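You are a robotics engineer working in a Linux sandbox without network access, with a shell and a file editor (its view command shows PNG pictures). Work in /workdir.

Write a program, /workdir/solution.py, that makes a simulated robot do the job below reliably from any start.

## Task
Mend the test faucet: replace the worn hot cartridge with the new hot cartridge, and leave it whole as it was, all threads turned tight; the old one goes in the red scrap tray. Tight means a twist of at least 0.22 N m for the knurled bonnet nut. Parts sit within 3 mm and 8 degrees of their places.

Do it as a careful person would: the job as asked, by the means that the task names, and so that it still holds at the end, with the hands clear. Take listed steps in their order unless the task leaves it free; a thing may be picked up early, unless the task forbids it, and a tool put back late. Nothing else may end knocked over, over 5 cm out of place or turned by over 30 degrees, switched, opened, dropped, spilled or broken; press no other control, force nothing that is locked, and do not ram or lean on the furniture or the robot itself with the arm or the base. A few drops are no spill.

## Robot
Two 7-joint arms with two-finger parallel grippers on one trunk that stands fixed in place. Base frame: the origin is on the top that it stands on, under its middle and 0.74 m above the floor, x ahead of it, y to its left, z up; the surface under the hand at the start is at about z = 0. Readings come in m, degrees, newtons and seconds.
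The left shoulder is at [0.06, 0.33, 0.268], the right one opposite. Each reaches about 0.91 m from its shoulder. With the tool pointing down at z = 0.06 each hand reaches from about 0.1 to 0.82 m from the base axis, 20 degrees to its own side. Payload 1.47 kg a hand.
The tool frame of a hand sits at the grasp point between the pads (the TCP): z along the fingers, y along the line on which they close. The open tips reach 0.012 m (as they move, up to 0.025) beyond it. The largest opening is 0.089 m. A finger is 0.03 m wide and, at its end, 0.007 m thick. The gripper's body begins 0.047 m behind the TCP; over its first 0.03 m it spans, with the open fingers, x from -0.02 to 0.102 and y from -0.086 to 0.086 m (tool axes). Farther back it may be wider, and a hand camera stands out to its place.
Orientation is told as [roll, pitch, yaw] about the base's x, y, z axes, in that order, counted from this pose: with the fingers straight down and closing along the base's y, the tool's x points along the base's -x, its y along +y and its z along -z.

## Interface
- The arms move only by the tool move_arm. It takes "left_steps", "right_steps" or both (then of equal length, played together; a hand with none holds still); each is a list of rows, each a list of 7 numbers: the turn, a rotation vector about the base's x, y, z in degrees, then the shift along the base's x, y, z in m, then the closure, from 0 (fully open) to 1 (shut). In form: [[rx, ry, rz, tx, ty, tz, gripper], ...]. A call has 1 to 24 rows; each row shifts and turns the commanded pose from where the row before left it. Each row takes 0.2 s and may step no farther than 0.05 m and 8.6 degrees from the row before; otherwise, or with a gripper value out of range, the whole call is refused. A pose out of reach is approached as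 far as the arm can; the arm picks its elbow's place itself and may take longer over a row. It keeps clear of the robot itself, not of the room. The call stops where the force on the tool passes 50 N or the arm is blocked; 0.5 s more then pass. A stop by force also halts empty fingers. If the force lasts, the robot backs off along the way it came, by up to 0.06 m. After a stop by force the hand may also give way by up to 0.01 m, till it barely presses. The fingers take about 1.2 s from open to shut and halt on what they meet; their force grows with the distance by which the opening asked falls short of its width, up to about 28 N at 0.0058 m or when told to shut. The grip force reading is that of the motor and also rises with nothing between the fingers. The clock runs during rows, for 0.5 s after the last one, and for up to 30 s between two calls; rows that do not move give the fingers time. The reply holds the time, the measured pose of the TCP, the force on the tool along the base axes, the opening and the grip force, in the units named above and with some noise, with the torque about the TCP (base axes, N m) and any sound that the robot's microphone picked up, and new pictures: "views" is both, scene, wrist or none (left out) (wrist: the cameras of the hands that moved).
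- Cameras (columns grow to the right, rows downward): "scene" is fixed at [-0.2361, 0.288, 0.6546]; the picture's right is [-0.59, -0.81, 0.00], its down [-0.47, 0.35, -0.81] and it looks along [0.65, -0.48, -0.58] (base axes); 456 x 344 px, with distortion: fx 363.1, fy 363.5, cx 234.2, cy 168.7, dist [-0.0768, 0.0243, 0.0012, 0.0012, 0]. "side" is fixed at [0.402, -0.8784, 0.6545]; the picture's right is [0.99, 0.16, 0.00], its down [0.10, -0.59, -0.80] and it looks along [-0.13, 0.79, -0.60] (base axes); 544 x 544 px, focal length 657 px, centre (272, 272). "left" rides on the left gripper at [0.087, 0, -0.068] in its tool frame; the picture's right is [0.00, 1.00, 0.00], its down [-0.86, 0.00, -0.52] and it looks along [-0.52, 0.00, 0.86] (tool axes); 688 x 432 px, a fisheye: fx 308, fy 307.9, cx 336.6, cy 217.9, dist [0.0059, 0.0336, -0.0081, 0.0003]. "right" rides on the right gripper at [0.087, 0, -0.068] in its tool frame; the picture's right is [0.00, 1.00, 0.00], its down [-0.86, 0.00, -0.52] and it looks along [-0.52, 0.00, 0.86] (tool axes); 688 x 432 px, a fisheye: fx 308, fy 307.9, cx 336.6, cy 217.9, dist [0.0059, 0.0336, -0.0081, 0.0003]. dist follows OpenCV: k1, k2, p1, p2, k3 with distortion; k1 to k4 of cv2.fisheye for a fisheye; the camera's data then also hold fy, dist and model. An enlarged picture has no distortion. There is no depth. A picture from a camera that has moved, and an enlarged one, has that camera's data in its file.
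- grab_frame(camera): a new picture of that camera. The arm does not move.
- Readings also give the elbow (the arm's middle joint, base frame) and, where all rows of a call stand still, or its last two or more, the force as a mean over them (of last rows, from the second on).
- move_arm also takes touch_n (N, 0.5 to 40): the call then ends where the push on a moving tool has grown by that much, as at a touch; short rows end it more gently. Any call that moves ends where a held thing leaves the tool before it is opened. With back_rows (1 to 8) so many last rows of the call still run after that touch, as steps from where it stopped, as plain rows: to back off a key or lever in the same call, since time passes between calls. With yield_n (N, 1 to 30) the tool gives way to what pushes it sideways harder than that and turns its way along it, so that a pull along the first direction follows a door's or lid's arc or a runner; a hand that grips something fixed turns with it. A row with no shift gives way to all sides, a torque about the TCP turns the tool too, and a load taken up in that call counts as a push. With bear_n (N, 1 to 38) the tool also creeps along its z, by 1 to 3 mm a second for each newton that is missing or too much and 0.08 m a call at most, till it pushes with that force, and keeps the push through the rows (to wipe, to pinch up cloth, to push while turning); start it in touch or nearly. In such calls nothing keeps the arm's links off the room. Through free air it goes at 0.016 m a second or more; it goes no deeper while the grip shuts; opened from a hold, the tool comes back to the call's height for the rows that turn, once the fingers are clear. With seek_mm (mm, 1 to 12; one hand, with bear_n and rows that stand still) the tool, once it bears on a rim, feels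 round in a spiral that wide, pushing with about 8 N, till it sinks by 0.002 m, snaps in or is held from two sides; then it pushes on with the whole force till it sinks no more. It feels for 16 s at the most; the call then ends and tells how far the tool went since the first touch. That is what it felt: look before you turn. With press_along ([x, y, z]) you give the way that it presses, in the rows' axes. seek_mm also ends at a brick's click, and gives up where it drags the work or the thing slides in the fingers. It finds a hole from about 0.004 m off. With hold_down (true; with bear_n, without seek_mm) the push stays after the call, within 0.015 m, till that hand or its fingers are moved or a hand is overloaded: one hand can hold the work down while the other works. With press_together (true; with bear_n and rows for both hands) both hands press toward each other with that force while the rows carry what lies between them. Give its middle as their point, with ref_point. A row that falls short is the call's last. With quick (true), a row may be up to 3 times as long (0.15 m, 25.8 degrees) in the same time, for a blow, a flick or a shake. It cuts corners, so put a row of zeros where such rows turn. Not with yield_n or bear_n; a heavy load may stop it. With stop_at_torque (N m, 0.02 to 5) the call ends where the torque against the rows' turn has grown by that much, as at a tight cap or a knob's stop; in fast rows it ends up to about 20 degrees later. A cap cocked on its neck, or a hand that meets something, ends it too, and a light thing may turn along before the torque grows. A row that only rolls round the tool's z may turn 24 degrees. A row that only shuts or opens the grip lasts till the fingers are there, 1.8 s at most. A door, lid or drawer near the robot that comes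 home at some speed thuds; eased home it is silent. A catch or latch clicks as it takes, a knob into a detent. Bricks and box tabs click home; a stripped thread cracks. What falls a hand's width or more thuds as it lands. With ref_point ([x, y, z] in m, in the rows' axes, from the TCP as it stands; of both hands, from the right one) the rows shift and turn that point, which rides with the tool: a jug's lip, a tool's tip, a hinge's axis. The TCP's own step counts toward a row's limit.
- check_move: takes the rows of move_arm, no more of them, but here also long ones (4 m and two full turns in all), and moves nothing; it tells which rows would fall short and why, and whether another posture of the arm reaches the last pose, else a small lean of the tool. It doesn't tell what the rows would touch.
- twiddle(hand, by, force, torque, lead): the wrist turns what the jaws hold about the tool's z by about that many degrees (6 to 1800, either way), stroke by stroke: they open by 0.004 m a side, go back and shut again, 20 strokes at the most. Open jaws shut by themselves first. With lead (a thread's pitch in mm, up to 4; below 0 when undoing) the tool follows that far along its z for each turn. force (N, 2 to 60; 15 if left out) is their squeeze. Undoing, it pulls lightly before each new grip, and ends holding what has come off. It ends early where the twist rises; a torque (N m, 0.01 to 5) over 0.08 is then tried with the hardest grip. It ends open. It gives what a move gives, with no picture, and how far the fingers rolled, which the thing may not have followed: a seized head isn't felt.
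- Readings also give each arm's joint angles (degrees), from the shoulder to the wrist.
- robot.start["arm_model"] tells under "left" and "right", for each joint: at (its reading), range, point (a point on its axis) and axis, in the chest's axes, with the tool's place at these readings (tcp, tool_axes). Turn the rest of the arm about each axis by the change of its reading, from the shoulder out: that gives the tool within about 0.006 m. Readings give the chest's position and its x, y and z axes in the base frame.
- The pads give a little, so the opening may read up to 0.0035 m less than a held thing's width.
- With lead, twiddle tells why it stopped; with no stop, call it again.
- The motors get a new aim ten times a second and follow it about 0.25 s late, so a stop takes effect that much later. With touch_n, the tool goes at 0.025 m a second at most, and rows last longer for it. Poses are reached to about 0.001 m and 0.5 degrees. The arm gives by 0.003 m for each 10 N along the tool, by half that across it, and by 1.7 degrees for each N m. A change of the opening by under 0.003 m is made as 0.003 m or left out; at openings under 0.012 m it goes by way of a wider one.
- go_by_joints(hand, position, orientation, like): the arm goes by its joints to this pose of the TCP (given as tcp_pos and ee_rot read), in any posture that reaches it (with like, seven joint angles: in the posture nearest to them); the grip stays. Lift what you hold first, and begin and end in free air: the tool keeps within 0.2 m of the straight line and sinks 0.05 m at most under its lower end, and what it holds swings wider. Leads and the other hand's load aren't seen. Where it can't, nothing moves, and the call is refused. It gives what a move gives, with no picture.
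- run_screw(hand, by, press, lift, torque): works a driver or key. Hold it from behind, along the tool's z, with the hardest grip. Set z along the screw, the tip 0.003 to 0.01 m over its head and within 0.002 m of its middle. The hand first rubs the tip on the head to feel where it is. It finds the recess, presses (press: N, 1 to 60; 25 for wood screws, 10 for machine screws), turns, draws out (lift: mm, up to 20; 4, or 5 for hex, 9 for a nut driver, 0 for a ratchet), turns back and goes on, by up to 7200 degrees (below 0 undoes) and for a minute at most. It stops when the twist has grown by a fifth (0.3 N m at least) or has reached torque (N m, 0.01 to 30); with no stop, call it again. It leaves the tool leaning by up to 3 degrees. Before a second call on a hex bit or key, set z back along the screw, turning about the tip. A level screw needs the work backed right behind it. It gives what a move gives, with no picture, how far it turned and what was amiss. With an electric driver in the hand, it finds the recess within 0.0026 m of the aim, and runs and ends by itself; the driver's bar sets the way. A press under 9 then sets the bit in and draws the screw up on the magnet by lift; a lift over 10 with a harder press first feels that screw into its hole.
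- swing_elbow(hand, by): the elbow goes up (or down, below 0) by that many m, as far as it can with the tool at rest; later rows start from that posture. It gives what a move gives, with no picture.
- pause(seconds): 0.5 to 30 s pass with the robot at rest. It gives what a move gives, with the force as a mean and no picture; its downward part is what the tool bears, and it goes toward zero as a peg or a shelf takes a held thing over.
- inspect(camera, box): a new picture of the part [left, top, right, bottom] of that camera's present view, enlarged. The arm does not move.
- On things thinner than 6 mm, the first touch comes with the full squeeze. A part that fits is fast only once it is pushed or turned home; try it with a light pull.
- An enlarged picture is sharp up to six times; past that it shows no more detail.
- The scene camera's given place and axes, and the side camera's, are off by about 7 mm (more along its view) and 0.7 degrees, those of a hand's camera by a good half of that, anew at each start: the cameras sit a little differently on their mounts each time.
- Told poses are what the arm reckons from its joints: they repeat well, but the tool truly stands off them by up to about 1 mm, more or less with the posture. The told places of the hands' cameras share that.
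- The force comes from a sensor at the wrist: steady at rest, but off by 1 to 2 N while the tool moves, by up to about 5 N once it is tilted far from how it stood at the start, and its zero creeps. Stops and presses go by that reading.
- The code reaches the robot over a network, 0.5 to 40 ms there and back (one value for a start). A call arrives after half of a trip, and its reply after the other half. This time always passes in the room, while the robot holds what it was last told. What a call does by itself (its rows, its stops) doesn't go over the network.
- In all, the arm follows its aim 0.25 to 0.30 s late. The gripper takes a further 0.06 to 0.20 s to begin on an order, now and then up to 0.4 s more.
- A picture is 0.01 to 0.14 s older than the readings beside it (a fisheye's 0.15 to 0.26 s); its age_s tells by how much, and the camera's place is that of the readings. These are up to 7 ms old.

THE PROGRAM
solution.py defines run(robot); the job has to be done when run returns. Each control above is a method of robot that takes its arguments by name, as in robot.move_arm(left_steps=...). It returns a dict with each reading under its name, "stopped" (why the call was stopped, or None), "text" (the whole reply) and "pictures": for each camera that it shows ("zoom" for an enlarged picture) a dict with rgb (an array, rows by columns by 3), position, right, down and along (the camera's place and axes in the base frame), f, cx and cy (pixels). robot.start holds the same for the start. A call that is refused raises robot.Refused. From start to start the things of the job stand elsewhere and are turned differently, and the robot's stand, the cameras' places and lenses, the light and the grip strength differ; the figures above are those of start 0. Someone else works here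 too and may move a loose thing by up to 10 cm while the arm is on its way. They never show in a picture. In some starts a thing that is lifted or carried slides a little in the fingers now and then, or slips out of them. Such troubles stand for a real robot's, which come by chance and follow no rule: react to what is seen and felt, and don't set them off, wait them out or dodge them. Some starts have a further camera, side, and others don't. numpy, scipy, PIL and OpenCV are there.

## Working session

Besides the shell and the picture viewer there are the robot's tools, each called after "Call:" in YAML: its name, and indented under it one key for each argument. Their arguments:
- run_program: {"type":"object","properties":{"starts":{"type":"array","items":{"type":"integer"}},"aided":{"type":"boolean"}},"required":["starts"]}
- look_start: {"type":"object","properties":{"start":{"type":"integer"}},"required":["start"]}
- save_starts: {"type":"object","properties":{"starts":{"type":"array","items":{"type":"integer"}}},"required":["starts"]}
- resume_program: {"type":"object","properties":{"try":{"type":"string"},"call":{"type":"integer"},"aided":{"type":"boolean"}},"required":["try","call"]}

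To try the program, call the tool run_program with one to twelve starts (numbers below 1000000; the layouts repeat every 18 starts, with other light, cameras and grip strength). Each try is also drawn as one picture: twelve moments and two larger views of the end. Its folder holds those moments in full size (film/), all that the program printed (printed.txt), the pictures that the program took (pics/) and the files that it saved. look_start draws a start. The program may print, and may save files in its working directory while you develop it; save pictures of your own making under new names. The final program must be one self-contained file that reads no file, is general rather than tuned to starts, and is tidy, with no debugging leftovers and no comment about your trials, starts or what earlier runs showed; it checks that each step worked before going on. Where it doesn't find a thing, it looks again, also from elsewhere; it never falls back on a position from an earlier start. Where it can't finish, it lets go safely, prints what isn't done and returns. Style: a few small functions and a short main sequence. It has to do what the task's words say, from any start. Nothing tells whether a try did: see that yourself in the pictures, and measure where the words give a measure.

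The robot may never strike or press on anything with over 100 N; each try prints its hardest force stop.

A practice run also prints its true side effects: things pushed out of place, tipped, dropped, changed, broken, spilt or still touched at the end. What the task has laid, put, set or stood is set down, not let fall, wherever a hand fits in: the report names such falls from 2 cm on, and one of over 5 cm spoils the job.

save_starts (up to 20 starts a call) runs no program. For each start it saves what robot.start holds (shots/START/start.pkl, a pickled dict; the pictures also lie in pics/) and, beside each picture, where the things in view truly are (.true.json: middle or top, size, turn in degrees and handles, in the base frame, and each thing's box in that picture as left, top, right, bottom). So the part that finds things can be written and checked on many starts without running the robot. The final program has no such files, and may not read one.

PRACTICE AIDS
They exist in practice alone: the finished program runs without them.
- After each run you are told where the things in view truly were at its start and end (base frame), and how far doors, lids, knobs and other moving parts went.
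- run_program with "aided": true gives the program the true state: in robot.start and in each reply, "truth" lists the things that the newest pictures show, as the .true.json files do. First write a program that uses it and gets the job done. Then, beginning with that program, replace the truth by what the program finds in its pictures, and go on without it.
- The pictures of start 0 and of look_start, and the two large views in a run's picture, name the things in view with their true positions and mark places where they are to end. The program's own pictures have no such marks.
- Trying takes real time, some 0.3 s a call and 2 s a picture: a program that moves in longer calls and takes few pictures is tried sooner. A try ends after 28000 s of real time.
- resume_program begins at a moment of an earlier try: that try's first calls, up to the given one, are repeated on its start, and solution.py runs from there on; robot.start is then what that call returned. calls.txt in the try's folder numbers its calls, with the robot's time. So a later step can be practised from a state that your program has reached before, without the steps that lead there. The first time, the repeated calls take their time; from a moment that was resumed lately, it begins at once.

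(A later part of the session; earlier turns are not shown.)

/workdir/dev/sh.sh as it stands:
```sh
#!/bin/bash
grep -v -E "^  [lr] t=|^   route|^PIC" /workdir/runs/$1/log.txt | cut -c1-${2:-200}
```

Call:
run_program:
  starts: [0,1,2,3,4,5,6,7,8,9,16,17]
  aided: true

```text
start 0: the program ran to its end; ended at 633 s after 536 calls; force stops 0; side effects: none; picture: runs/020_start0/film.png
truly, at the start (base frame, m): hot cartridge middle [0.15, 0.081, 0.028], turned 33.0 degrees; trim sleeve middle [0.283, -0.042, 0.048], turned -45.0 degrees; trim sleeve middle [0.424, -0.184, 0.048], turned -45.0 degrees; hot knob middle [0.283, -0.042, 0.092], turned -45.0 degrees; cold knob middle [0.424, -0.184, 0.092], turned -45.0 degrees; red scrap tray top [0.509, -0.353, 0.004], turned -45.0 degrees; leaflet middle [0.53, 0.108, 0.133], turned -51.0 degrees; red scrap tray middle [0.509, -0.353, 0.011], turned -45.0 degrees
truly, at the end (base frame, m): hot cartridge middle [0.15, 0.081, 0.028], turned 33.0 degrees; trim sleeve middle [0.283, -0.042, 0.048], turned -45.0 degrees; trim sleeve middle [0.424, -0.184, 0.048], turned -45.0 degrees; hot knob middle [0.051, 0.214, 0.016], turned -35.0 degrees; cold knob middle [0.424, -0.184, 0.092], turned -45.0 degrees; worn hot cartridge middle [0.283, -0.042, 0.062], turned -45.0 degrees; red scrap tray top [0.509, -0.353, 0.004], turned -45.0 degrees; leaflet middle [0.53, 0.108, 0.133], turned -51.0 degrees; faucet grease tin middle [0.184, 0.495, 0.02], turned -45.0 degrees
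With the knob: test drop.
With the knob: the knob is not where it was.
With the knob: the knob is not where it was.
With the knob: the knob is not where it was.
With the knob: the knob is not where it was.
With the knob: the knob is not where it was.
With the knob: the knob is not where it was.
With the knob: the knob is not where it was.
With the knob: the knob is not where it was.
With the knob: the knob is not where it was.
With the knob: the knob is not where it was.
With the knob: the knob is not where it was.
With the knob: the knob is not where it was.
With the knob: the knob is not where it was.
With the knob: the knob is not where it was.
With the knob: the knob is not where it was.
Stopped, as the knob would not go to its place. Not done: take off the knob, take off the trim sleeve, take off the bonnet nut, scrap the worn cartridge, fit the new cartridge, fit the bonnet nut, fit the trim sleeve, fit the knob.

start 1: the program ran to its end; ended at 1578 s after 1147 calls; force stops 0; side effects: none; picture: runs/020_start1/film.png
truly, at the start (base frame, m): hot cartridge middle [0.257, 0.077, 0.028], turned 86.0 degrees; trim sleeve middle [0.212, -0.042, 0.048], turned -45.0 degrees; trim sleeve middle [0.354, -0.184, 0.048], turned -45.0 degrees; hot knob middle [0.212, -0.042, 0.092], turned -45.0 degrees; cold knob middle [0.354, -0.184, 0.092], turned -45.0 degrees; red scrap tray top [0.439, -0.353, 0.004], turned -45.0 degrees; leaflet middle [0.526, 0.006, 0.133], turned -42.0 degrees; red scrap tray middle [0.439, -0.353, 0.011], turned -45.0 degrees
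truly, at the end (base frame, m): hot cartridge middle [0.212, -0.043, 0.062], turned 133.0 degrees; trim sleeve middle [0.213, -0.043, 0.048], turned 51.0 degrees; trim sleeve middle [0.354, -0.185, 0.048], turned -46.0 degrees; hot knob middle [0.212, -0.042, 0.092], turned -45.0 degrees; cold knob middle [0.354, -0.184, 0.092], turned -45.0 degrees; worn hot cartridge middle [0.432, -0.347, 0.014], turned 30.0 degrees; red scrap tray top [0.44, -0.353, 0.004], turned -45.0 degrees; leaflet middle [0.527, 0.008, 0.133], turned -41.0 degrees
With the knob: test drop.
With the trim sleeve: test drop.
With the bonnet nut: stopped in row 5 (right hand): the held thing left the tool; the commanded pose is now the measured one.
With the bonnet nut: test drop.
With the worn cartridge: test drop.
With the worn cartridge: the arm has no clear way there.
With the worn cartridge: the arm has no clear way there.
With the worn cartridge: the arm has no clear way there.
With the worn cartridge: the arm has no clear way there.
With the worn cartridge: the arm has no clear way there.
With the worn cartridge: the arm has no clear way there.
With the worn cartridge: the arm has no clear way there.
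With the worn cartridge: the arm has no clear way there.
With the worn cartridge: the arm has no clear way there.
With the new cartridge: test drop.
With the bonnet nut: test drop.
With the trim sleeve: test drop.
With the knob: test drop.
With the knob: stopped in row 8 (right hand): the held thing left the tool; the commanded pose is now the measured one.
The faucet is mended.

start 2: the program ran to its end; ended at 1217 s after 972 calls; force stops 0; side effects: faucet worn cartridge was dropped, not set down; picture: runs/020_start2/film.png
truly, at the start (base frame, m): hot cartridge middle [0.564, 0.25, 0.028], turned 35.0 degrees; trim sleeve middle [0.453, 0.212, 0.048], turned -135.0 degrees; trim sleeve middle [0.311, 0.071, 0.048], turned -135.0 degrees; hot knob middle [0.453, 0.212, 0.092], turned -135.0 degrees; cold knob middle [0.311, 0.071, 0.092], turned -135.0 degrees; red scrap tray top [0.141, -0.014, 0.004], turned -135.0 degrees; leaflet middle [0.561, 0.005, 0.133], turned -131.0 degrees
truly, at the end (base frame, m): hot cartridge middle [0.453, 0.212, 0.062], turned 45.0 degrees; trim sleeve middle [0.572, 0.335, 0.018], turned 0.0 degrees; trim sleeve middle [0.311, 0.071, 0.048], turned -135.0 degrees; knurled bonnet nut middle [0.465, 0.331, 0.009], turned 131.0 degrees; hot knob middle [0.367, 0.304, 0.016], turned -144.0 degrees; cold knob middle [0.311, 0.071, 0.092], turned -135.0 degrees; worn hot cartridge middle [0.148, -0.045, 0.014], turned 141.0 degrees; red scrap tray top [0.14, -0.016, 0.004], turned -136.0 degrees; leaflet middle [0.561, 0.005, 0.133], turned -131.0 degrees; faucet grease tin middle [0.99, 0.311, 0.02], turned -135.0 degrees
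With the knob: test drop.
With the trim sleeve: test drop.
With the bonnet nut: test drop.
With the worn cartridge: test drop.
With the new cartridge: test drop.
With the bonnet nut: test drop.
With the bonnet nut: the bonnet nut is not where it was.
With the bonnet nut: the bonnet nut is not where it was.
With the bonnet nut: the bonnet nut is not where it was.
With the bonnet nut: the bonnet nut is not where it was.
With the bonnet nut: the bonnet nut is not where it was.
With the bonnet nut: the arm has no clear way there.
With the bonnet nut: the arm has no clear way there.
With the bonnet nut: the bonnet nut is not where it was.
With the bonnet nut: the bonnet nut is not where it was.
With the bonnet nut: the arm has no clear way there.
With the bonnet nut: the arm has no clear way there.
With the bonnet nut: the arm has no clear way there.
With the bonnet nut: the bonnet nut is not where it was.
With the bonnet nut: the bonnet nut is not where it was.
With the bonnet nut: the arm has no clear way there.
With the bonnet nut: the arm has no clear way there.
With the bonnet nut: the arm has no clear way there.
With the bonnet nut: the arm has no clear way there.
With the bonnet nut: the arm has no clear way there.
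With the bonnet nut: the arm has no clear way there.
With the bonnet nut: the arm has no clear way there.
Stopped, as the bonnet nut would not go to its place. Not done: fit the bonnet nut, fit the trim sleeve, fit the knob.

start 3: the program ran to its end; ended at 885 s after 720 calls; force stops 0; side effects: none; picture: runs/020_start3/film.png
truly, at the start (base frame, m): hot cartridge middle [0.244, 0.082, 0.028], turned 55.0 degrees; trim sleeve middle [0.283, -0.042, 0.048], turned -45.0 degrees; trim sleeve middle [0.424, -0.184, 0.048], turned -45.0 degrees; hot knob middle [0.283, -0.042, 0.092], turned -45.0 degrees; cold knob middle [0.424, -0.184, 0.092], turned -45.0 degrees; red scrap tray top [0.509, -0.353, 0.004], turned -45.0 degrees; leaflet middle [0.5, 0.022, 0.133], turned -44.0 degrees
truly, at the end (base frame, m): hot cartridge middle [0.244, 0.082, 0.028], turned 55.0 degrees; trim sleeve middle [0.161, -0.091, 0.018], turned -4.0 degrees; trim sleeve middle [0.424, -0.184, 0.048], turned -45.0 degrees; knurled bonnet nut middle [0.286, -0.143, 0.02], turned -12.0 degrees; hot knob middle [0.155, 0.084, 0.016], turned -59.0 degrees; cold knob middle [0.424, -0.184, 0.092], turned -45.0 degrees; worn hot cartridge middle [0.283, -0.042, 0.062], turned -44.0 degrees; red scrap tray top [0.509, -0.353, 0.004], turned -45.0 degrees; leaflet middle [0.5, 0.022, 0.133], turned -44.0 degrees; red scrap tray middle [0.509, -0.353, 0.011], turned -45.0 degrees; faucet grease tin middle [0.184, 0.495, 0.02], turned -45.0 degrees
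With the trim sleeve: test drop.
With the bonnet nut: test drop.
With the bonnet nut: the bonnet nut is not where it was.
With the bonnet nut: the bonnet nut is not where it was.
With the bonnet nut: the bonnet nut is not where it was.
With the bonnet nut: the bonnet nut is not where it was.
With the bonnet nut: the bonnet nut is not where it was.
With the bonnet nut: the bonnet nut is not where it was.
With the bonnet nut: the bonnet nut is not where it was.
With the bonnet nut: the bonnet nut is not where it was.
With the bonnet nut: the bonnet nut is not where it was.
With the bonnet nut: the bonnet nut is not where it was.
With the bonnet nut: the bonnet nut is not where it was.
With the bonnet nut: the bonnet nut is not where it was.
With the bonnet nut: the bonnet nut is not where it was.
With the bonnet nut: the bonnet nut is not where it was.
With the bonnet nut: the bonnet nut is not where it was.
With the bonnet nut: the bonnet nut is not where it was.
With the bonnet nut: the bonnet nut is not where it was.
With the bonnet nut: the bonnet nut is not where it was.
With the bonnet nut: the arm has no clear way there.
With the bonnet nut: the arm has no clear way there.
With the bonnet nut: the arm has no clear way there.
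Stopped, as the bonnet nut would not go to its place. Not done: take off the bonnet nut, scrap the worn cartridge, fit the new cartridge, fit the bonnet nut, fit the trim sleeve, fit the knob.

start 4: the program ran to its end; ended at 984 s after 837 calls; force stops 0; side effects: none; picture: runs/020_start4/film.png
truly, at the start (base frame, m): hot cartridge middle [0.158, -0.249, 0.028], turned -60.0 degrees; trim sleeve middle [0.212, 0.028, 0.048], turned -45.0 degrees; trim sleeve middle [0.354, -0.113, 0.048], turned -45.0 degrees; hot knob middle [0.212, 0.028, 0.092], turned -45.0 degrees; cold knob middle [0.354, -0.113, 0.092], turned -45.0 degrees; red scrap tray top [0.439, -0.283, 0.004], turned -45.0 degrees; leaflet middle [0.516, -0.023, 0.133], turned -43.0 degrees; red scrap tray middle [0.439, -0.283, 0.011], turned -45.0 degrees
truly, at the end (base frame, m): hot cartridge middle [0.212, 0.028, 0.062], turned -45.0 degrees; trim sleeve middle [0.17, 0.272, 0.018], turned 62.0 degrees; trim sleeve middle [0.354, -0.113, 0.048], turned -45.0 degrees; knurled bonnet nut middle [0.186, 0.161, 0.009], turned -114.0 degrees; hot knob middle [0.135, -0.064, 0.016], turned -90.0 degrees; cold knob middle [0.354, -0.113, 0.092], turned -45.0 degrees; worn hot cartridge middle [0.441, -0.283, 0.032], turned -122.0 degrees; red scrap tray top [0.439, -0.283, 0.004], turned -45.0 degrees; leaflet middle [0.516, -0.023, 0.133], turned -43.0 degrees
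With the trim sleeve: test drop.
With the new cartridge: test drop.
With the bonnet nut: test drop.
With the bonnet nut: the bonnet nut is not where it was.
With the bonnet nut: the bonnet nut is not where it was.
With the bonnet nut: the bonnet nut is not where it was.
With the bonnet nut: the bonnet nut is not where it was.
With the bonnet nut: the bonnet nut is not where it was.
With the bonnet nut: the bonnet nut is not where it was.
With the bonnet nut: the bonnet nut is not where it was.
With the bonnet nut: the bonnet nut is not where it was.
With the bonnet nut: the bonnet nut is not where it was.
With the bonnet nut: the bonnet nut is not where it was.
With the bonnet nut: the bonnet nut is not where it was.
With the bonnet nut: the bonnet nut is not where it was.
With the bonnet nut: the bonnet nut is not where it was.
With the bonnet nut: the bonnet nut is not where it was.
With the bonnet nut: the bonnet nut is not where it was.
With the bonnet nut: the bonnet nut is not where it was.
With the bonnet nut: the bonnet nut is not where it was.
With the bonnet nut: the bonnet nut is not where it was.
With the bonnet nut: the bonnet nut is not where it was.
With the bonnet nut: the bonnet nut is not where it was.
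With the bonnet nut: the bonnet nut is not where it was.
With the bonnet nut: the bonnet nut is not where it was.
Stopped, as the bonnet nut would not go to its place. Not done: fit the bonnet nut, fit the trim sleeve, fit the knob.

start 5: the program ran to its end; ended at 680 s after 570 calls; force stops 0; side effects: none; picture: runs/020_start5/film.png
truly, at the start (base frame, m): hot cartridge middle [0.031, -0.184, 0.028], turned 68.0 degrees; trim sleeve middle [0.27, -0.13, 0.048], turned -90.0 degrees; trim sleeve middle [0.27, -0.33, 0.048], turned -90.0 degrees; hot knob middle [0.27, -0.13, 0.092], turned -90.0 degrees; cold knob middle [0.27, -0.33, 0.092], turned -90.0 degrees; red scrap tray top [0.21, -0.51, 0.004], turned -90.0 degrees; leaflet middle [0.5, -0.362, 0.133], turned -94.0 degrees
truly, at the end (base frame, m): hot cartridge middle [0.031, -0.184, 0.028], turned 68.0 degrees; trim sleeve middle [0.15, -0.071, 0.018], turned -90.0 degrees; trim sleeve middle [0.27, -0.33, 0.048], turned -90.0 degrees; knurled bonnet nut middle [0.367, -0.033, 0.009], turned -95.0 degrees; hot knob middle [0.27, 0.01, 0.016], turned -90.0 degrees; cold knob middle [0.27, -0.33, 0.092], turned -90.0 degrees; worn hot cartridge middle [0.27, -0.13, 0.062], turned -90.0 degrees; red scrap tray top [0.21, -0.51, 0.004], turned -90.0 degrees; leaflet middle [0.5, -0.362, 0.133], turned -94.0 degrees
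With the bonnet nut: test drop.
With the bonnet nut: the bonnet nut is not where it was.
With the bonnet nut: the bonnet nut is not where it was.
With the bonnet nut: the bonnet nut is not where it was.
With the bonnet nut: the bonnet nut is not where it was.
With the bonnet nut: the bonnet nut is not where it was.
With the bonnet nut: the bonnet nut is not where it was.
With the bonnet nut: the bonnet nut is not where it was.
With the bonnet nut: the bonnet nut is not where it was.
With the bonnet nut: the bonnet nut is not where it was.
With the bonnet nut: the bonnet nut is not where it was.
With the bonnet nut: the bonnet nut is not where it was.
With the bonnet nut: the bonnet nut is not where it was.
With the bonnet nut: the bonnet nut is not where it was.
With the bonnet nut: the bonnet nut is not where it was.
With the bonnet nut: the bonnet nut is not where it was.
With the bonnet nut: the bonnet nut is not where it was.
With the bonnet nut: the bonnet nut is not where it was.
With the bonnet nut: the bonnet nut is not where it was.
Stopped, as the bonnet nut would not go to its place. Not done: take off the bonnet nut, scrap the worn cartridge, fit the new cartridge, fit the bonnet nut, fit the trim sleeve, fit the knob.

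start 6: the program ran to its end; ended at 519 s after 465 calls; force stops 0; side effects: none; picture: runs/020_start6/film.png
truly, at the start (base frame, m): hot cartridge middle [0.175, 0.115, 0.028], turned 110.0 degrees; trim sleeve middle [0.247, -0.007, 0.048], turned -45.0 degrees; trim sleeve middle [0.389, -0.148, 0.048], turned -45.0 degrees; hot knob middle [0.247, -0.007, 0.092], turned -45.0 degrees; cold knob middle [0.389, -0.148, 0.092], turned -45.0 degrees; red scrap tray top [0.474, -0.318, 0.004], turned -45.0 degrees; leaflet middle [0.526, 0.109, 0.133], turned -52.0 degrees; red scrap tray middle [0.474, -0.318, 0.011], turned -45.0 degrees
truly, at the end (base frame, m): hot cartridge middle [0.175, 0.115, 0.028], turned 110.0 degrees; trim sleeve middle [0.248, -0.007, 0.048], turned -45.0 degrees; trim sleeve middle [0.389, -0.148, 0.048], turned -45.0 degrees; hot knob middle [0.079, -0.02, 0.016], turned 180.0 degrees; cold knob middle [0.389, -0.148, 0.092], turned -45.0 degrees; worn hot cartridge middle [0.247, -0.007, 0.062], turned -45.0 degrees; red scrap tray top [0.474, -0.318, 0.004], turned -45.0 degrees; leaflet middle [0.526, 0.109, 0.133], turned -52.0 degrees; faucet grease tin middle [0.148, 0.53, 0.02], turned -45.0 degrees
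With the knob: test drop.
With the knob: the knob is not where it was.
With the knob: the knob is not where it was.
With the knob: the knob is not where it was.
With the knob: the knob is not where it was.
With the knob: the knob is not where it was.
With the knob: the knob is not where it was.
With the knob: the knob is not where it was.
With the knob: the knob is not where it was.
With the knob: the knob is not where it was.
With the knob: the knob is not where it was.
With the knob: the knob is not where it was.
With the knob: the knob is not where it was.
With the knob: the knob is not where it was.
With the knob: the knob is not where it was.
With the knob: it has been moved.
With the knob: it has been moved.
With the knob: it has been moved.
With the knob: it has been moved.
With the knob: the knob is not where it was.
Stopped, as the knob would not go to its place. Not done: take off the knob, take off the trim sleeve, take off the bonnet nut, scrap the worn cartridge, fit the new cartridge, fit the bonnet nut, fit the trim sleeve, fit the knob.

start 7: the program ran to its end; ended at 1484 s after 1201 calls; force stops 0; side effects: none; picture: runs/020_start7/film.png
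truly, at the start (base frame, m): hot cartridge middle [0.088, -0.22, 0.028], turned 66.0 degrees; trim sleeve middle [0.27, -0.13, 0.048], turned -90.0 degrees; trim sleeve middle [0.27, -0.33, 0.048], turned -90.0 degrees; hot knob middle [0.27, -0.13, 0.092], turned -90.0 degrees; cold knob middle [0.27, -0.33, 0.092], turned -90.0 degrees; red scrap tray top [0.21, -0.51, 0.004], turned -90.0 degrees; leaflet middle [0.472, -0.332, 0.133], turned -95.0 degrees; red scrap tray middle [0.21, -0.51, 0.011], turned -90.0 degrees
truly, at the end (base frame, m): hot cartridge middle [0.27, -0.131, 0.062], turned -90.0 degrees; trim sleeve middle [0.269, -0.131, 0.048], turned -90.0 degrees; trim sleeve middle [0.27, -0.33, 0.048], turned -90.0 degrees; hot knob middle [0.27, -0.13, 0.092], turned -90.0 degrees; cold knob middle [0.27, -0.33, 0.092], turned -90.0 degrees; worn hot cartridge middle [0.209, -0.509, 0.014], turned 60.0 degrees; red scrap tray top [0.21, -0.51, 0.004], turned -90.0 degrees; leaflet middle [0.472, -0.332, 0.133], turned -95.0 degrees
With the bonnet nut: test drop.
With the bonnet nut: stopped in row 1 (right hand): the held thing left the tool; the commanded pose is now the measured one.
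With the worn cartridge: test drop.
With the worn cartridge: stopped in row 2 (right hand): the held thing left the tool; the commanded pose is now the measured one.
With the worn cartridge: stopped in row 8 (right hand): the held thing left the tool; the commanded pose is now the measured one.
With the new cartridge: test drop.
With the new cartridge: stopped in row 13 (right hand): the held thing left the tool; the commanded pose is now the measured one.
With the bonnet nut: test drop.
With the trim sleeve: it has been moved.
With the trim sleeve: test drop.
With the trim sleeve: the trim sleeve is not where it was.
With the trim sleeve: the trim sleeve is not where it was.
With the trim sleeve: the trim sleeve is not where it was.
With the trim sleeve: the trim sleeve is not where it was.
With the trim sleeve: the trim sleeve is not where it was.
With the trim sleeve: the trim sleeve is not where it was.
With the trim sleeve: the trim sleeve is not where it was.
With the trim sleeve: the trim sleeve is not where it was.
With the trim sleeve: stopped in row 13 (right hand): the held thing left the tool; the commanded pose is now the measured one.
With the knob: test drop.
The faucet is mended.

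start 8: the program ran to its end; ended at 463 s after 421 calls; force stops 0; side effects: none; picture: runs/020_start8/film.png
truly, at the start (base frame, m): hot cartridge middle [0.096, -0.204, 0.028], turned 9.0 degrees; trim sleeve middle [0.177, -0.007, 0.048], turned -45.0 degrees; trim sleeve middle [0.318, -0.148, 0.048], turned -45.0 degrees; hot knob middle [0.177, -0.007, 0.092], turned -45.0 degrees; cold knob middle [0.318, -0.148, 0.092], turned -45.0 degrees; red scrap tray top [0.403, -0.318, 0.004], turned -45.0 degrees; leaflet middle [0.493, 0.03, 0.133], turned -41.0 degrees; red scrap tray middle [0.403, -0.318, 0.011], turned -45.0 degrees
truly, at the end (base frame, m): hot cartridge middle [0.096, -0.204, 0.028], turned 9.0 degrees; trim sleeve middle [0.177, -0.007, 0.048], turned -45.0 degrees; trim sleeve middle [0.318, -0.148, 0.048], turned -45.0 degrees; knurled bonnet nut middle [0.177, -0.007, 0.051], turned -45.0 degrees; hot knob middle [0.076, 0.087, 0.016], turned -58.0 degrees; cold knob middle [0.318, -0.148, 0.092], turned -45.0 degrees; worn hot cartridge middle [0.177, -0.007, 0.062], turned -45.0 degrees; red scrap tray top [0.403, -0.318, 0.004], turned -45.0 degrees; leaflet middle [0.493, 0.03, 0.133], turned -41.0 degrees
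With the knob: test drop.
With the knob: the knob is not where it was.
With the knob: the knob is not where it was.
With the knob: the knob is not where it was.
With the knob: the knob is not where it was.
With the knob: the knob is not where it was.
With the knob: the knob is not where it was.
With the knob: the knob is not where it was.
With the knob: the knob is not where it was.
With the knob: the knob is not where it was.
With the knob: the knob is not where it was.
With the knob: the knob is not where it was.
With the knob: the knob is not where it was.
With the knob: the knob is not where it was.
With the knob: the knob is not where it was.
With the knob: the knob is not where it was.
With the knob: the knob is not where it was.
With the knob: the knob is not where it was.
With the knob: the knob is not where it was.
With the knob: the knob is not where it was.
With the knob: the knob is not where it was.
With the knob: the knob is not where it was.
With the knob: the knob is not where it was.
Stopped, as the knob would not go to its place. Not done: take off the knob, take off the trim sleeve, take off the bonnet nut, scrap the worn cartridge, fit the new cartridge, fit the bonnet nut, fit the trim sleeve, fit the knob.

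start 9: the program ran to its end; ended at 4115 s after 3540 calls; force stops 0; side effects: faucet worn cartridge was dropped, not set down; picture: runs/020_start9/film.png
truly, at the start (base frame, m): hot cartridge middle [0.439, 0.314, 0.028], turned -169.0 degrees; trim sleeve middle [0.453, 0.212, 0.048], turned -135.0 degrees; trim sleeve middle [0.311, 0.071, 0.048], turned -135.0 degrees; hot knob middle [0.453, 0.212, 0.092], turned -135.0 degrees; cold knob middle [0.311, 0.071, 0.092], turned -135.0 degrees; red scrap tray top [0.141, -0.014, 0.004], turned -135.0 degrees; leaflet middle [0.613, -0.02, 0.133], turned -140.0 degrees
truly, at the end (base frame, m): hot cartridge middle [0.439, 0.314, 0.028], turned -169.0 degrees; trim sleeve middle [0.566, 0.301, 0.018], turned -94.0 degrees; trim sleeve middle [0.311, 0.071, 0.048], turned -135.0 degrees; knurled bonnet nut middle [0.402, 0.389, 0.009], turned -118.0 degrees; hot knob middle [0.355, 0.285, 0.016], turned -150.0 degrees; cold knob middle [0.311, 0.071, 0.092], turned -135.0 degrees; worn hot cartridge middle [0.338, 0.128, 0.058], turned -141.0 degrees; red scrap tray top [0.141, -0.014, 0.004], turned -135.0 degrees; leaflet middle [0.613, -0.02, 0.133], turned -140.0 degrees
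With the trim sleeve: test drop.
With the bonnet nut: test drop.
With the worn cartridge: test drop.
With the worn cartridge: the worn cartridge is not where it was.
With the worn cartridge: the worn cartridge is not where it was.
With the worn cartridge: the worn cartridge is not where it was.
With the worn cartridge: the worn cartridge is not where it was.
With the worn cartridge: the worn cartridge is not where it was.
With the worn cartridge: the worn cartridge is not where it was.
With the worn cartridge: the worn cartridge is not where it was.
With the worn cartridge: the worn cartridge is not where it was.
With the worn cartridge: the worn cartridge is not where it was.
With the worn cartridge: the worn cartridge is not where it was.
With the worn cartridge: the worn cartridge is not where it was.
With the worn cartridge: the worn cartridge is not where it was.
With the worn cartridge: the worn cartridge is not where it was.
With the worn cartridge: the worn cartridge is not where it was.
With the worn cartridge: the worn cartridge is not where it was.
With the worn cartridge: the worn cartridge is not where it was.
With the worn cartridge: the worn cartridge is not where it was.
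With the worn cartridge: the worn cartridge is not where it was.
With the worn cartridge: the worn cartridge is not where it was.
With the worn cartridge: the worn cartridge is not where it was.
With the worn cartridge: the worn cartridge is not where it was.
With the worn cartridge: the worn cartridge is not where it was.
Stopped, as the worn cartridge would not go to its place. Not done: scrap the worn cartridge, fit the new cartridge, fit the bonnet nut, fit the trim sleeve, fit the knob.

start 16: the program ran to its end; ended at 964 s after 746 calls; force stops 0; side effects: faucet worn cartridge was dropped, not set down; picture: runs/020_start16/film.png
truly, at the start (base frame, m): hot cartridge middle [0.288, 0.195, 0.028], turned -102.0 degrees; trim sleeve middle [0.453, 0.212, 0.048], turned -135.0 degrees; trim sleeve middle [0.311, 0.071, 0.048], turned -135.0 degrees; hot knob middle [0.453, 0.212, 0.092], turned -135.0 degrees; cold knob middle [0.311, 0.071, 0.092], turned -135.0 degrees; red scrap tray top [0.141, -0.014, 0.004], turned -135.0 degrees; leaflet middle [0.624, 0.024, 0.133], turned -139.0 degrees
truly, at the end (base frame, m): hot cartridge middle [0.588, 0.416, 0.014], turned -150.0 degrees; trim sleeve middle [0.578, 0.282, 0.018], turned 91.0 degrees; trim sleeve middle [0.311, 0.071, 0.048], turned -135.0 degrees; knurled bonnet nut middle [0.417, 0.347, 0.009], turned -31.0 degrees; hot knob middle [0.284, 0.325, 0.016], turned -97.0 degrees; cold knob middle [0.311, 0.071, 0.092], turned -135.0 degrees; worn hot cartridge middle [0.163, -0.019, 0.014], turned 135.0 degrees; red scrap tray top [0.141, -0.014, 0.004], turned -135.0 degrees; leaflet middle [0.624, 0.024, 0.133], turned -139.0 degrees
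With the knob: test drop.
With the trim sleeve: test drop.
With the bonnet nut: test drop.
With the worn cartridge: test drop.
With the new cartridge: test drop.
With the new cartridge: it has been moved.
With the new cartridge: it has been moved.
With the new cartridge: the fingers did not close on it.
With the new cartridge: it has been moved.
With the new cartridge: the fingers did not close on it.
With the new cartridge: it has been moved.
With the new cartridge: the fingers did not close on it.
With the new cartridge: the fingers did not close on it.
With the new cartridge: it has been moved.
With the new cartridge: the fingers did not close on it.
Stopped, as the new cartridge would not go to its place. Not done: fit the new cartridge, fit the bonnet nut, fit the trim sleeve, fit the knob.

start 17: the program ran to its end; ended at 1426 s after 1116 calls; force stops 0; side effects: faucet hot knob on the floor; faucet worn cartridge was dropped, not set down; picture: runs/020_start17/film.png
truly, at the start (base frame, m): hot cartridge middle [0.567, 0.265, 0.028], turned -26.0 degrees; trim sleeve middle [0.453, 0.212, 0.048], turned -135.0 degrees; trim sleeve middle [0.311, 0.071, 0.048], turned -135.0 degrees; hot knob middle [0.453, 0.212, 0.092], turned -135.0 degrees; cold knob middle [0.311, 0.071, 0.092], turned -135.0 degrees; red scrap tray top [0.141, -0.014, 0.004], turned -135.0 degrees; leaflet middle [0.598, 0.035, 0.133], turned -139.0 degrees; red scrap tray middle [0.141, -0.014, 0.011], turned -135.0 degrees
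truly, at the end (base frame, m): hot cartridge middle [0.453, 0.212, 0.062], turned 46.0 degrees; trim sleeve middle [0.452, 0.211, 0.048], turned -137.0 degrees; trim sleeve middle [0.311, 0.071, 0.048], turned -135.0 degrees; hot knob middle [0.455, -0.367, -0.724], turned 29.0 degrees; cold knob middle [0.311, 0.071, 0.092], turned -135.0 degrees; worn hot cartridge middle [0.144, -0.011, 0.032], turned -150.0 degrees; red scrap tray top [0.141, -0.014, 0.004], turned -135.0 degrees; leaflet middle [0.598, 0.035, 0.133], turned -139.0 degrees
With the knob: test drop.
With the trim sleeve: test drop.
With the bonnet nut: test drop.
With the worn cartridge: test drop.
With the new cartridge: test drop.
With the bonnet nut: test drop.
With the trim sleeve: test drop.
With the knob: test drop.
With the knob: the knob is not where it was.
With the knob: the knob is not where it was.
With the knob: the knob is not where it was.
With the knob: the knob is not where it was.
With the knob: the knob is not where it was.
With the knob: the knob is not where it was.
With the knob: the knob is not where it was.
With the knob: it has been moved.
With the knob: the fingers did not close on it.
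With the knob: the knob is not where it was.
With the knob: the knob is not where it was.
With the knob: the knob is not where it was.
With the knob: the knob is not where it was.
With the knob: the knob is not where it was.
Stopped, as the knob would not go to its place. Not done: fit the knob.
```

```bash
cd /workdir; for s in 0 3 4 5 6 8; do echo "== $s"; dev/sh.sh 020_start$s 150 | grep -E "^(FIT|EVENT|TROUBLE)" | tac | sed '/^EVENT/q' | tac | grep -v TROUBLE | head -8; done
```

```text
== 0
EVENT drop knob [-0.074  0.045  0.148] [-36.  -0.]
FIT knob score 0.42 [-65.1  26.   26.1] axis [ 0.68 -0.69  0.25] mark was -37 err [ 204.2 -192.5   10.1] yaw -35.0 tilt 0
FIT knob score 0.52 [-102.3   12.3   27.6] axis [ 0.61 -0.62  0.49] mark was 18 err [ 168.2 -175.9   11.6] yaw -35.0 tilt 0
FIT knob score 0.16 [-98.   -1.2  27.6] axis [ 0.61 -0.62  0.49] mark was -13 err [ 161.7 -188.6   11.6] yaw -35.0 tilt 0
FIT knob score 0.33 [-69.5  12.6  27.1] axis [-0.66  0.66 -0.37] mark was -13 err [ 191.6 -198.9   11.1] yaw -35.0 tilt 0
FIT knob score 0.33 [-85.4  13.8  25. ] axis [ 0.7  -0.7  -0.14] mark was -13 err [ 181.2 -186.8    9. ] yaw -35.0 tilt 0
FIT knob score 0.26 [-84.3  20.7  25. ] axis [ 0.7  -0.7  -0.14] mark was 55 err [ 186.8 -182.8    9. ] yaw -35.0 tilt 0
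FIT knob score 0.32 [-86.    3.3  24.7] axis [ 0.7  -0.7  -0.12] mark was 55 err [ 173.3 -193.8    8.7] yaw -35.0 tilt 0
== 3
EVENT drop bonnet nut [ 0.015 -0.008  0.241] [-31.   0.]
FIT bonnet nut score 0.23 [-4.3  1.1 53.2] axis [0.   0.28 0.96] mark was 59 err [ -5.3 105.1  33.2] yaw -12.0 tilt 131
FIT bonnet nut score 0.33 [ -7.9 -39.   50.1] axis [ 0.71  0.7  -0.08] mark was 59 err [-36.4  79.5  30.1] yaw -12.0 tilt 131
FIT bonnet nut score 0.11 [ -7.8 -54.3  50.1] axis [ 0.71  0.7  -0.08] mark was 133 err [-47.2  68.7  30.1] yaw -12.0 tilt 131
FIT bonnet nut score 0.36 [ -4.5 -62.9  21. ] axis [-0.69 -0.68  0.25] mark was 133 err [-51.1  60.3   1. ] yaw -12.0 tilt 131
FIT bonnet nut score 0.07 [  6.1 -69.1  21. ] axis [-0.69 -0.68  0.25] mark was 130 err [-48.1  48.3   1. ] yaw -12.0 tilt 131
FIT bonnet nut score 0.31 [ 17.  -62.4  14.8] axis [-0.7  -0.69  0.19] mark was 130 err [-35.6  45.3  -5.2] yaw -12.0 tilt 131
FIT bonnet nut score 0.10 [ 16.  -62.3  14.8] axis [-0.7  -0.69  0.19] mark was 131 err [-36.2  46.1  -5.2] yaw -12.0 tilt 131
== 4
EVENT drop bonnet nut [-0.058  0.044  0.146] [-0.  0.]
FIT bonnet nut score 0.47 [-69.4  26.5  20.7] axis [ 0.71 -0.69  0.18] mark was 74 err [ -4.5 -65.4  11.7] yaw -114.0 tilt 180
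FIT bonnet nut score 0.17 [-68.8  22.9  20.7] axis [ 0.71 -0.69  0.18] mark was 47 err [ -6.8 -68.4  11.7] yaw -114.0 tilt 180
FIT bonnet nut score 0.49 [-70.   22.9  20.9] axis [ 0.68 -0.69  0.23] mark was 47 err [ -7.5 -67.6  11.9] yaw -114.0 tilt 180
FIT bonnet nut score 0.17 [-69.5   7.4  20.9] axis [ 0.68 -0.69  0.23] mark was 46 err [-18.2 -78.9  11.9] yaw -114.0 tilt 180
FIT bonnet nut score 0.49 [-69.6  22.8  21. ] axis [ 0.68 -0.69  0.23] mark was 46 err [ -7.4 -67.9  12. ] yaw -114.0 tilt 180
FIT bonnet nut score 0.17 [-68.9   8.4  21. ] axis [ 0.68 -0.69  0.23] mark was 46 err [-17.1 -78.6  12. ] yaw -114.0 tilt 180
FIT bonnet nut score 0.47 [-69.3  22.8  20.9] axis [ 0.69 -0.69  0.23] mark was 46 err [ -7.1 -68.1  11.9] yaw -114.0 tilt 180
== 5
EVENT drop bonnet nut [-0.08   0.059  0.153] [-30.  -0.]
FIT bonnet nut score 0.32 [-54.5  47.5  50.2] axis [-1.  -0.  -0.1] mark was 30 err [-49.3 -42.5  41.2] yaw -95.0 tilt 0
FIT bonnet nut score 0.06 [-53.3  59.6  50.2] axis [-1.  -0.  -0.1] mark was 89 err [-37.2 -43.7  41.2] yaw -95.0 tilt 0
FIT bonnet nut score 0.37 [-66.7  23.6  19.8] axis [-0.01  1.   -0.03] mark was 89 err [-73.2 -30.3  10.8] yaw -95.0 tilt 0
FIT bonnet nut score 0.29 [-68.6  38.3  25.3] axis [ 0.    0.99 -0.11] mark was -12 err [-58.5 -28.4  16.3] yaw -95.0 tilt 0
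FIT bonnet nut score 0.12 [-63.3  34.8  25.3] axis [ 0.    0.99 -0.11] mark was -36 err [-62.  -33.7  16.3] yaw -95.0 tilt 0
FIT bonnet nut score 0.37 [-68.5  17.7  20.3] axis [ 0.   -0.99  0.11] mark was -36 err [-79.1 -28.5  11.3] yaw -95.0 tilt 0
FIT bonnet nut score 0.13 [-69.2  22.7  20.3] axis [ 0.   -0.99  0.11] mark was -36 None
== 6
EVENT drop knob [-0.014 -0.04   0.148] [-60.   0.]
FIT knob score 0.29 [ -9.2 -66.3  25.3] axis [-0.69 -0.7   0.17] mark was -60 err [115.1 -27.    9.3] yaw 180.0 tilt 0
FIT knob score 0.06 [ -0.  -62.9  25.3] axis [-0.69 -0.7   0.17] mark was -47 err [123.9 -31.1   9.3] yaw 180.0 tilt 0
FIT knob score 0.32 [ -9.1 -34.   48.2] axis [-0.7  -0.71  0.04] mark was -47 err [137.9  -4.1  32.2] yaw 180.0 tilt 0
FIT knob score 0.23 [  3.2 -38.   48.2] axis [-0.7  -0.71  0.04] mark was -45 err [143.8 -15.7  32.2] yaw 180.0 tilt 0
FIT knob score 0.26 [ -7.4 -37.6  54.2] axis [0.71 0.69 0.08] mark was -45 err [136.6  -7.9  38.2] yaw 180.0 tilt 0
FIT knob score 0.05 [-22.4 -43.   54.2] axis [0.71 0.69 0.08] mark was -47 err [122.1  -1.2  38.2] yaw 180.0 tilt 0
FIT knob score 0.26 [ -6.8 -64.1  25.7] axis [ 0.66  0.72 -0.21] mark was -47 err [118.3 -27.2   9.7] yaw 180.0 tilt 0
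== 8
EVENT drop knob [-0.119  0.086  0.129] [-60.   0.]
FIT knob score 0.13 [-89.5  79.8  25.7] axis [-0.7  -0.68  0.21] mark was -60 err [93.8 26.4  9.7] yaw -58.0 tilt 0
FIT knob score 0.18 [-133.4    4.5   29.7] axis [-0.23 -0.97 -0.11] mark was -60 err [ 9.5  4.4 13.7] yaw -58.0 tilt 0
FIT knob score 0.33 [-23.4  39.1  53.1] axis [-0.7  -0.71 -0.01] mark was -60 err [111.7 -49.2  37.1] yaw -58.0 tilt 0
FIT knob score 0.15 [-27.3  51.7  53.1] axis [-0.7  -0.71 -0.01] mark was -45 err [117.8 -37.5  37.1] yaw -58.0 tilt 0
FIT knob score 0.33 [-10.   42.8  54.1] axis [-0.7  -0.71  0.08] mark was -45 err [123.8 -56.1  38.1] yaw -58.0 tilt 0
FIT knob score 0.05 [-3.2 57.1 54.1] axis [-0.7  -0.71  0.08] mark was -44 err [138.7 -50.7  38.1] yaw -58.0 tilt 0
FIT knob score 0.33 [-6.2 41.  53.3] axis [-0.71 -0.71  0.02] mark was -44 err [125.2 -60.   37.3] yaw -58.0 tilt 0
```

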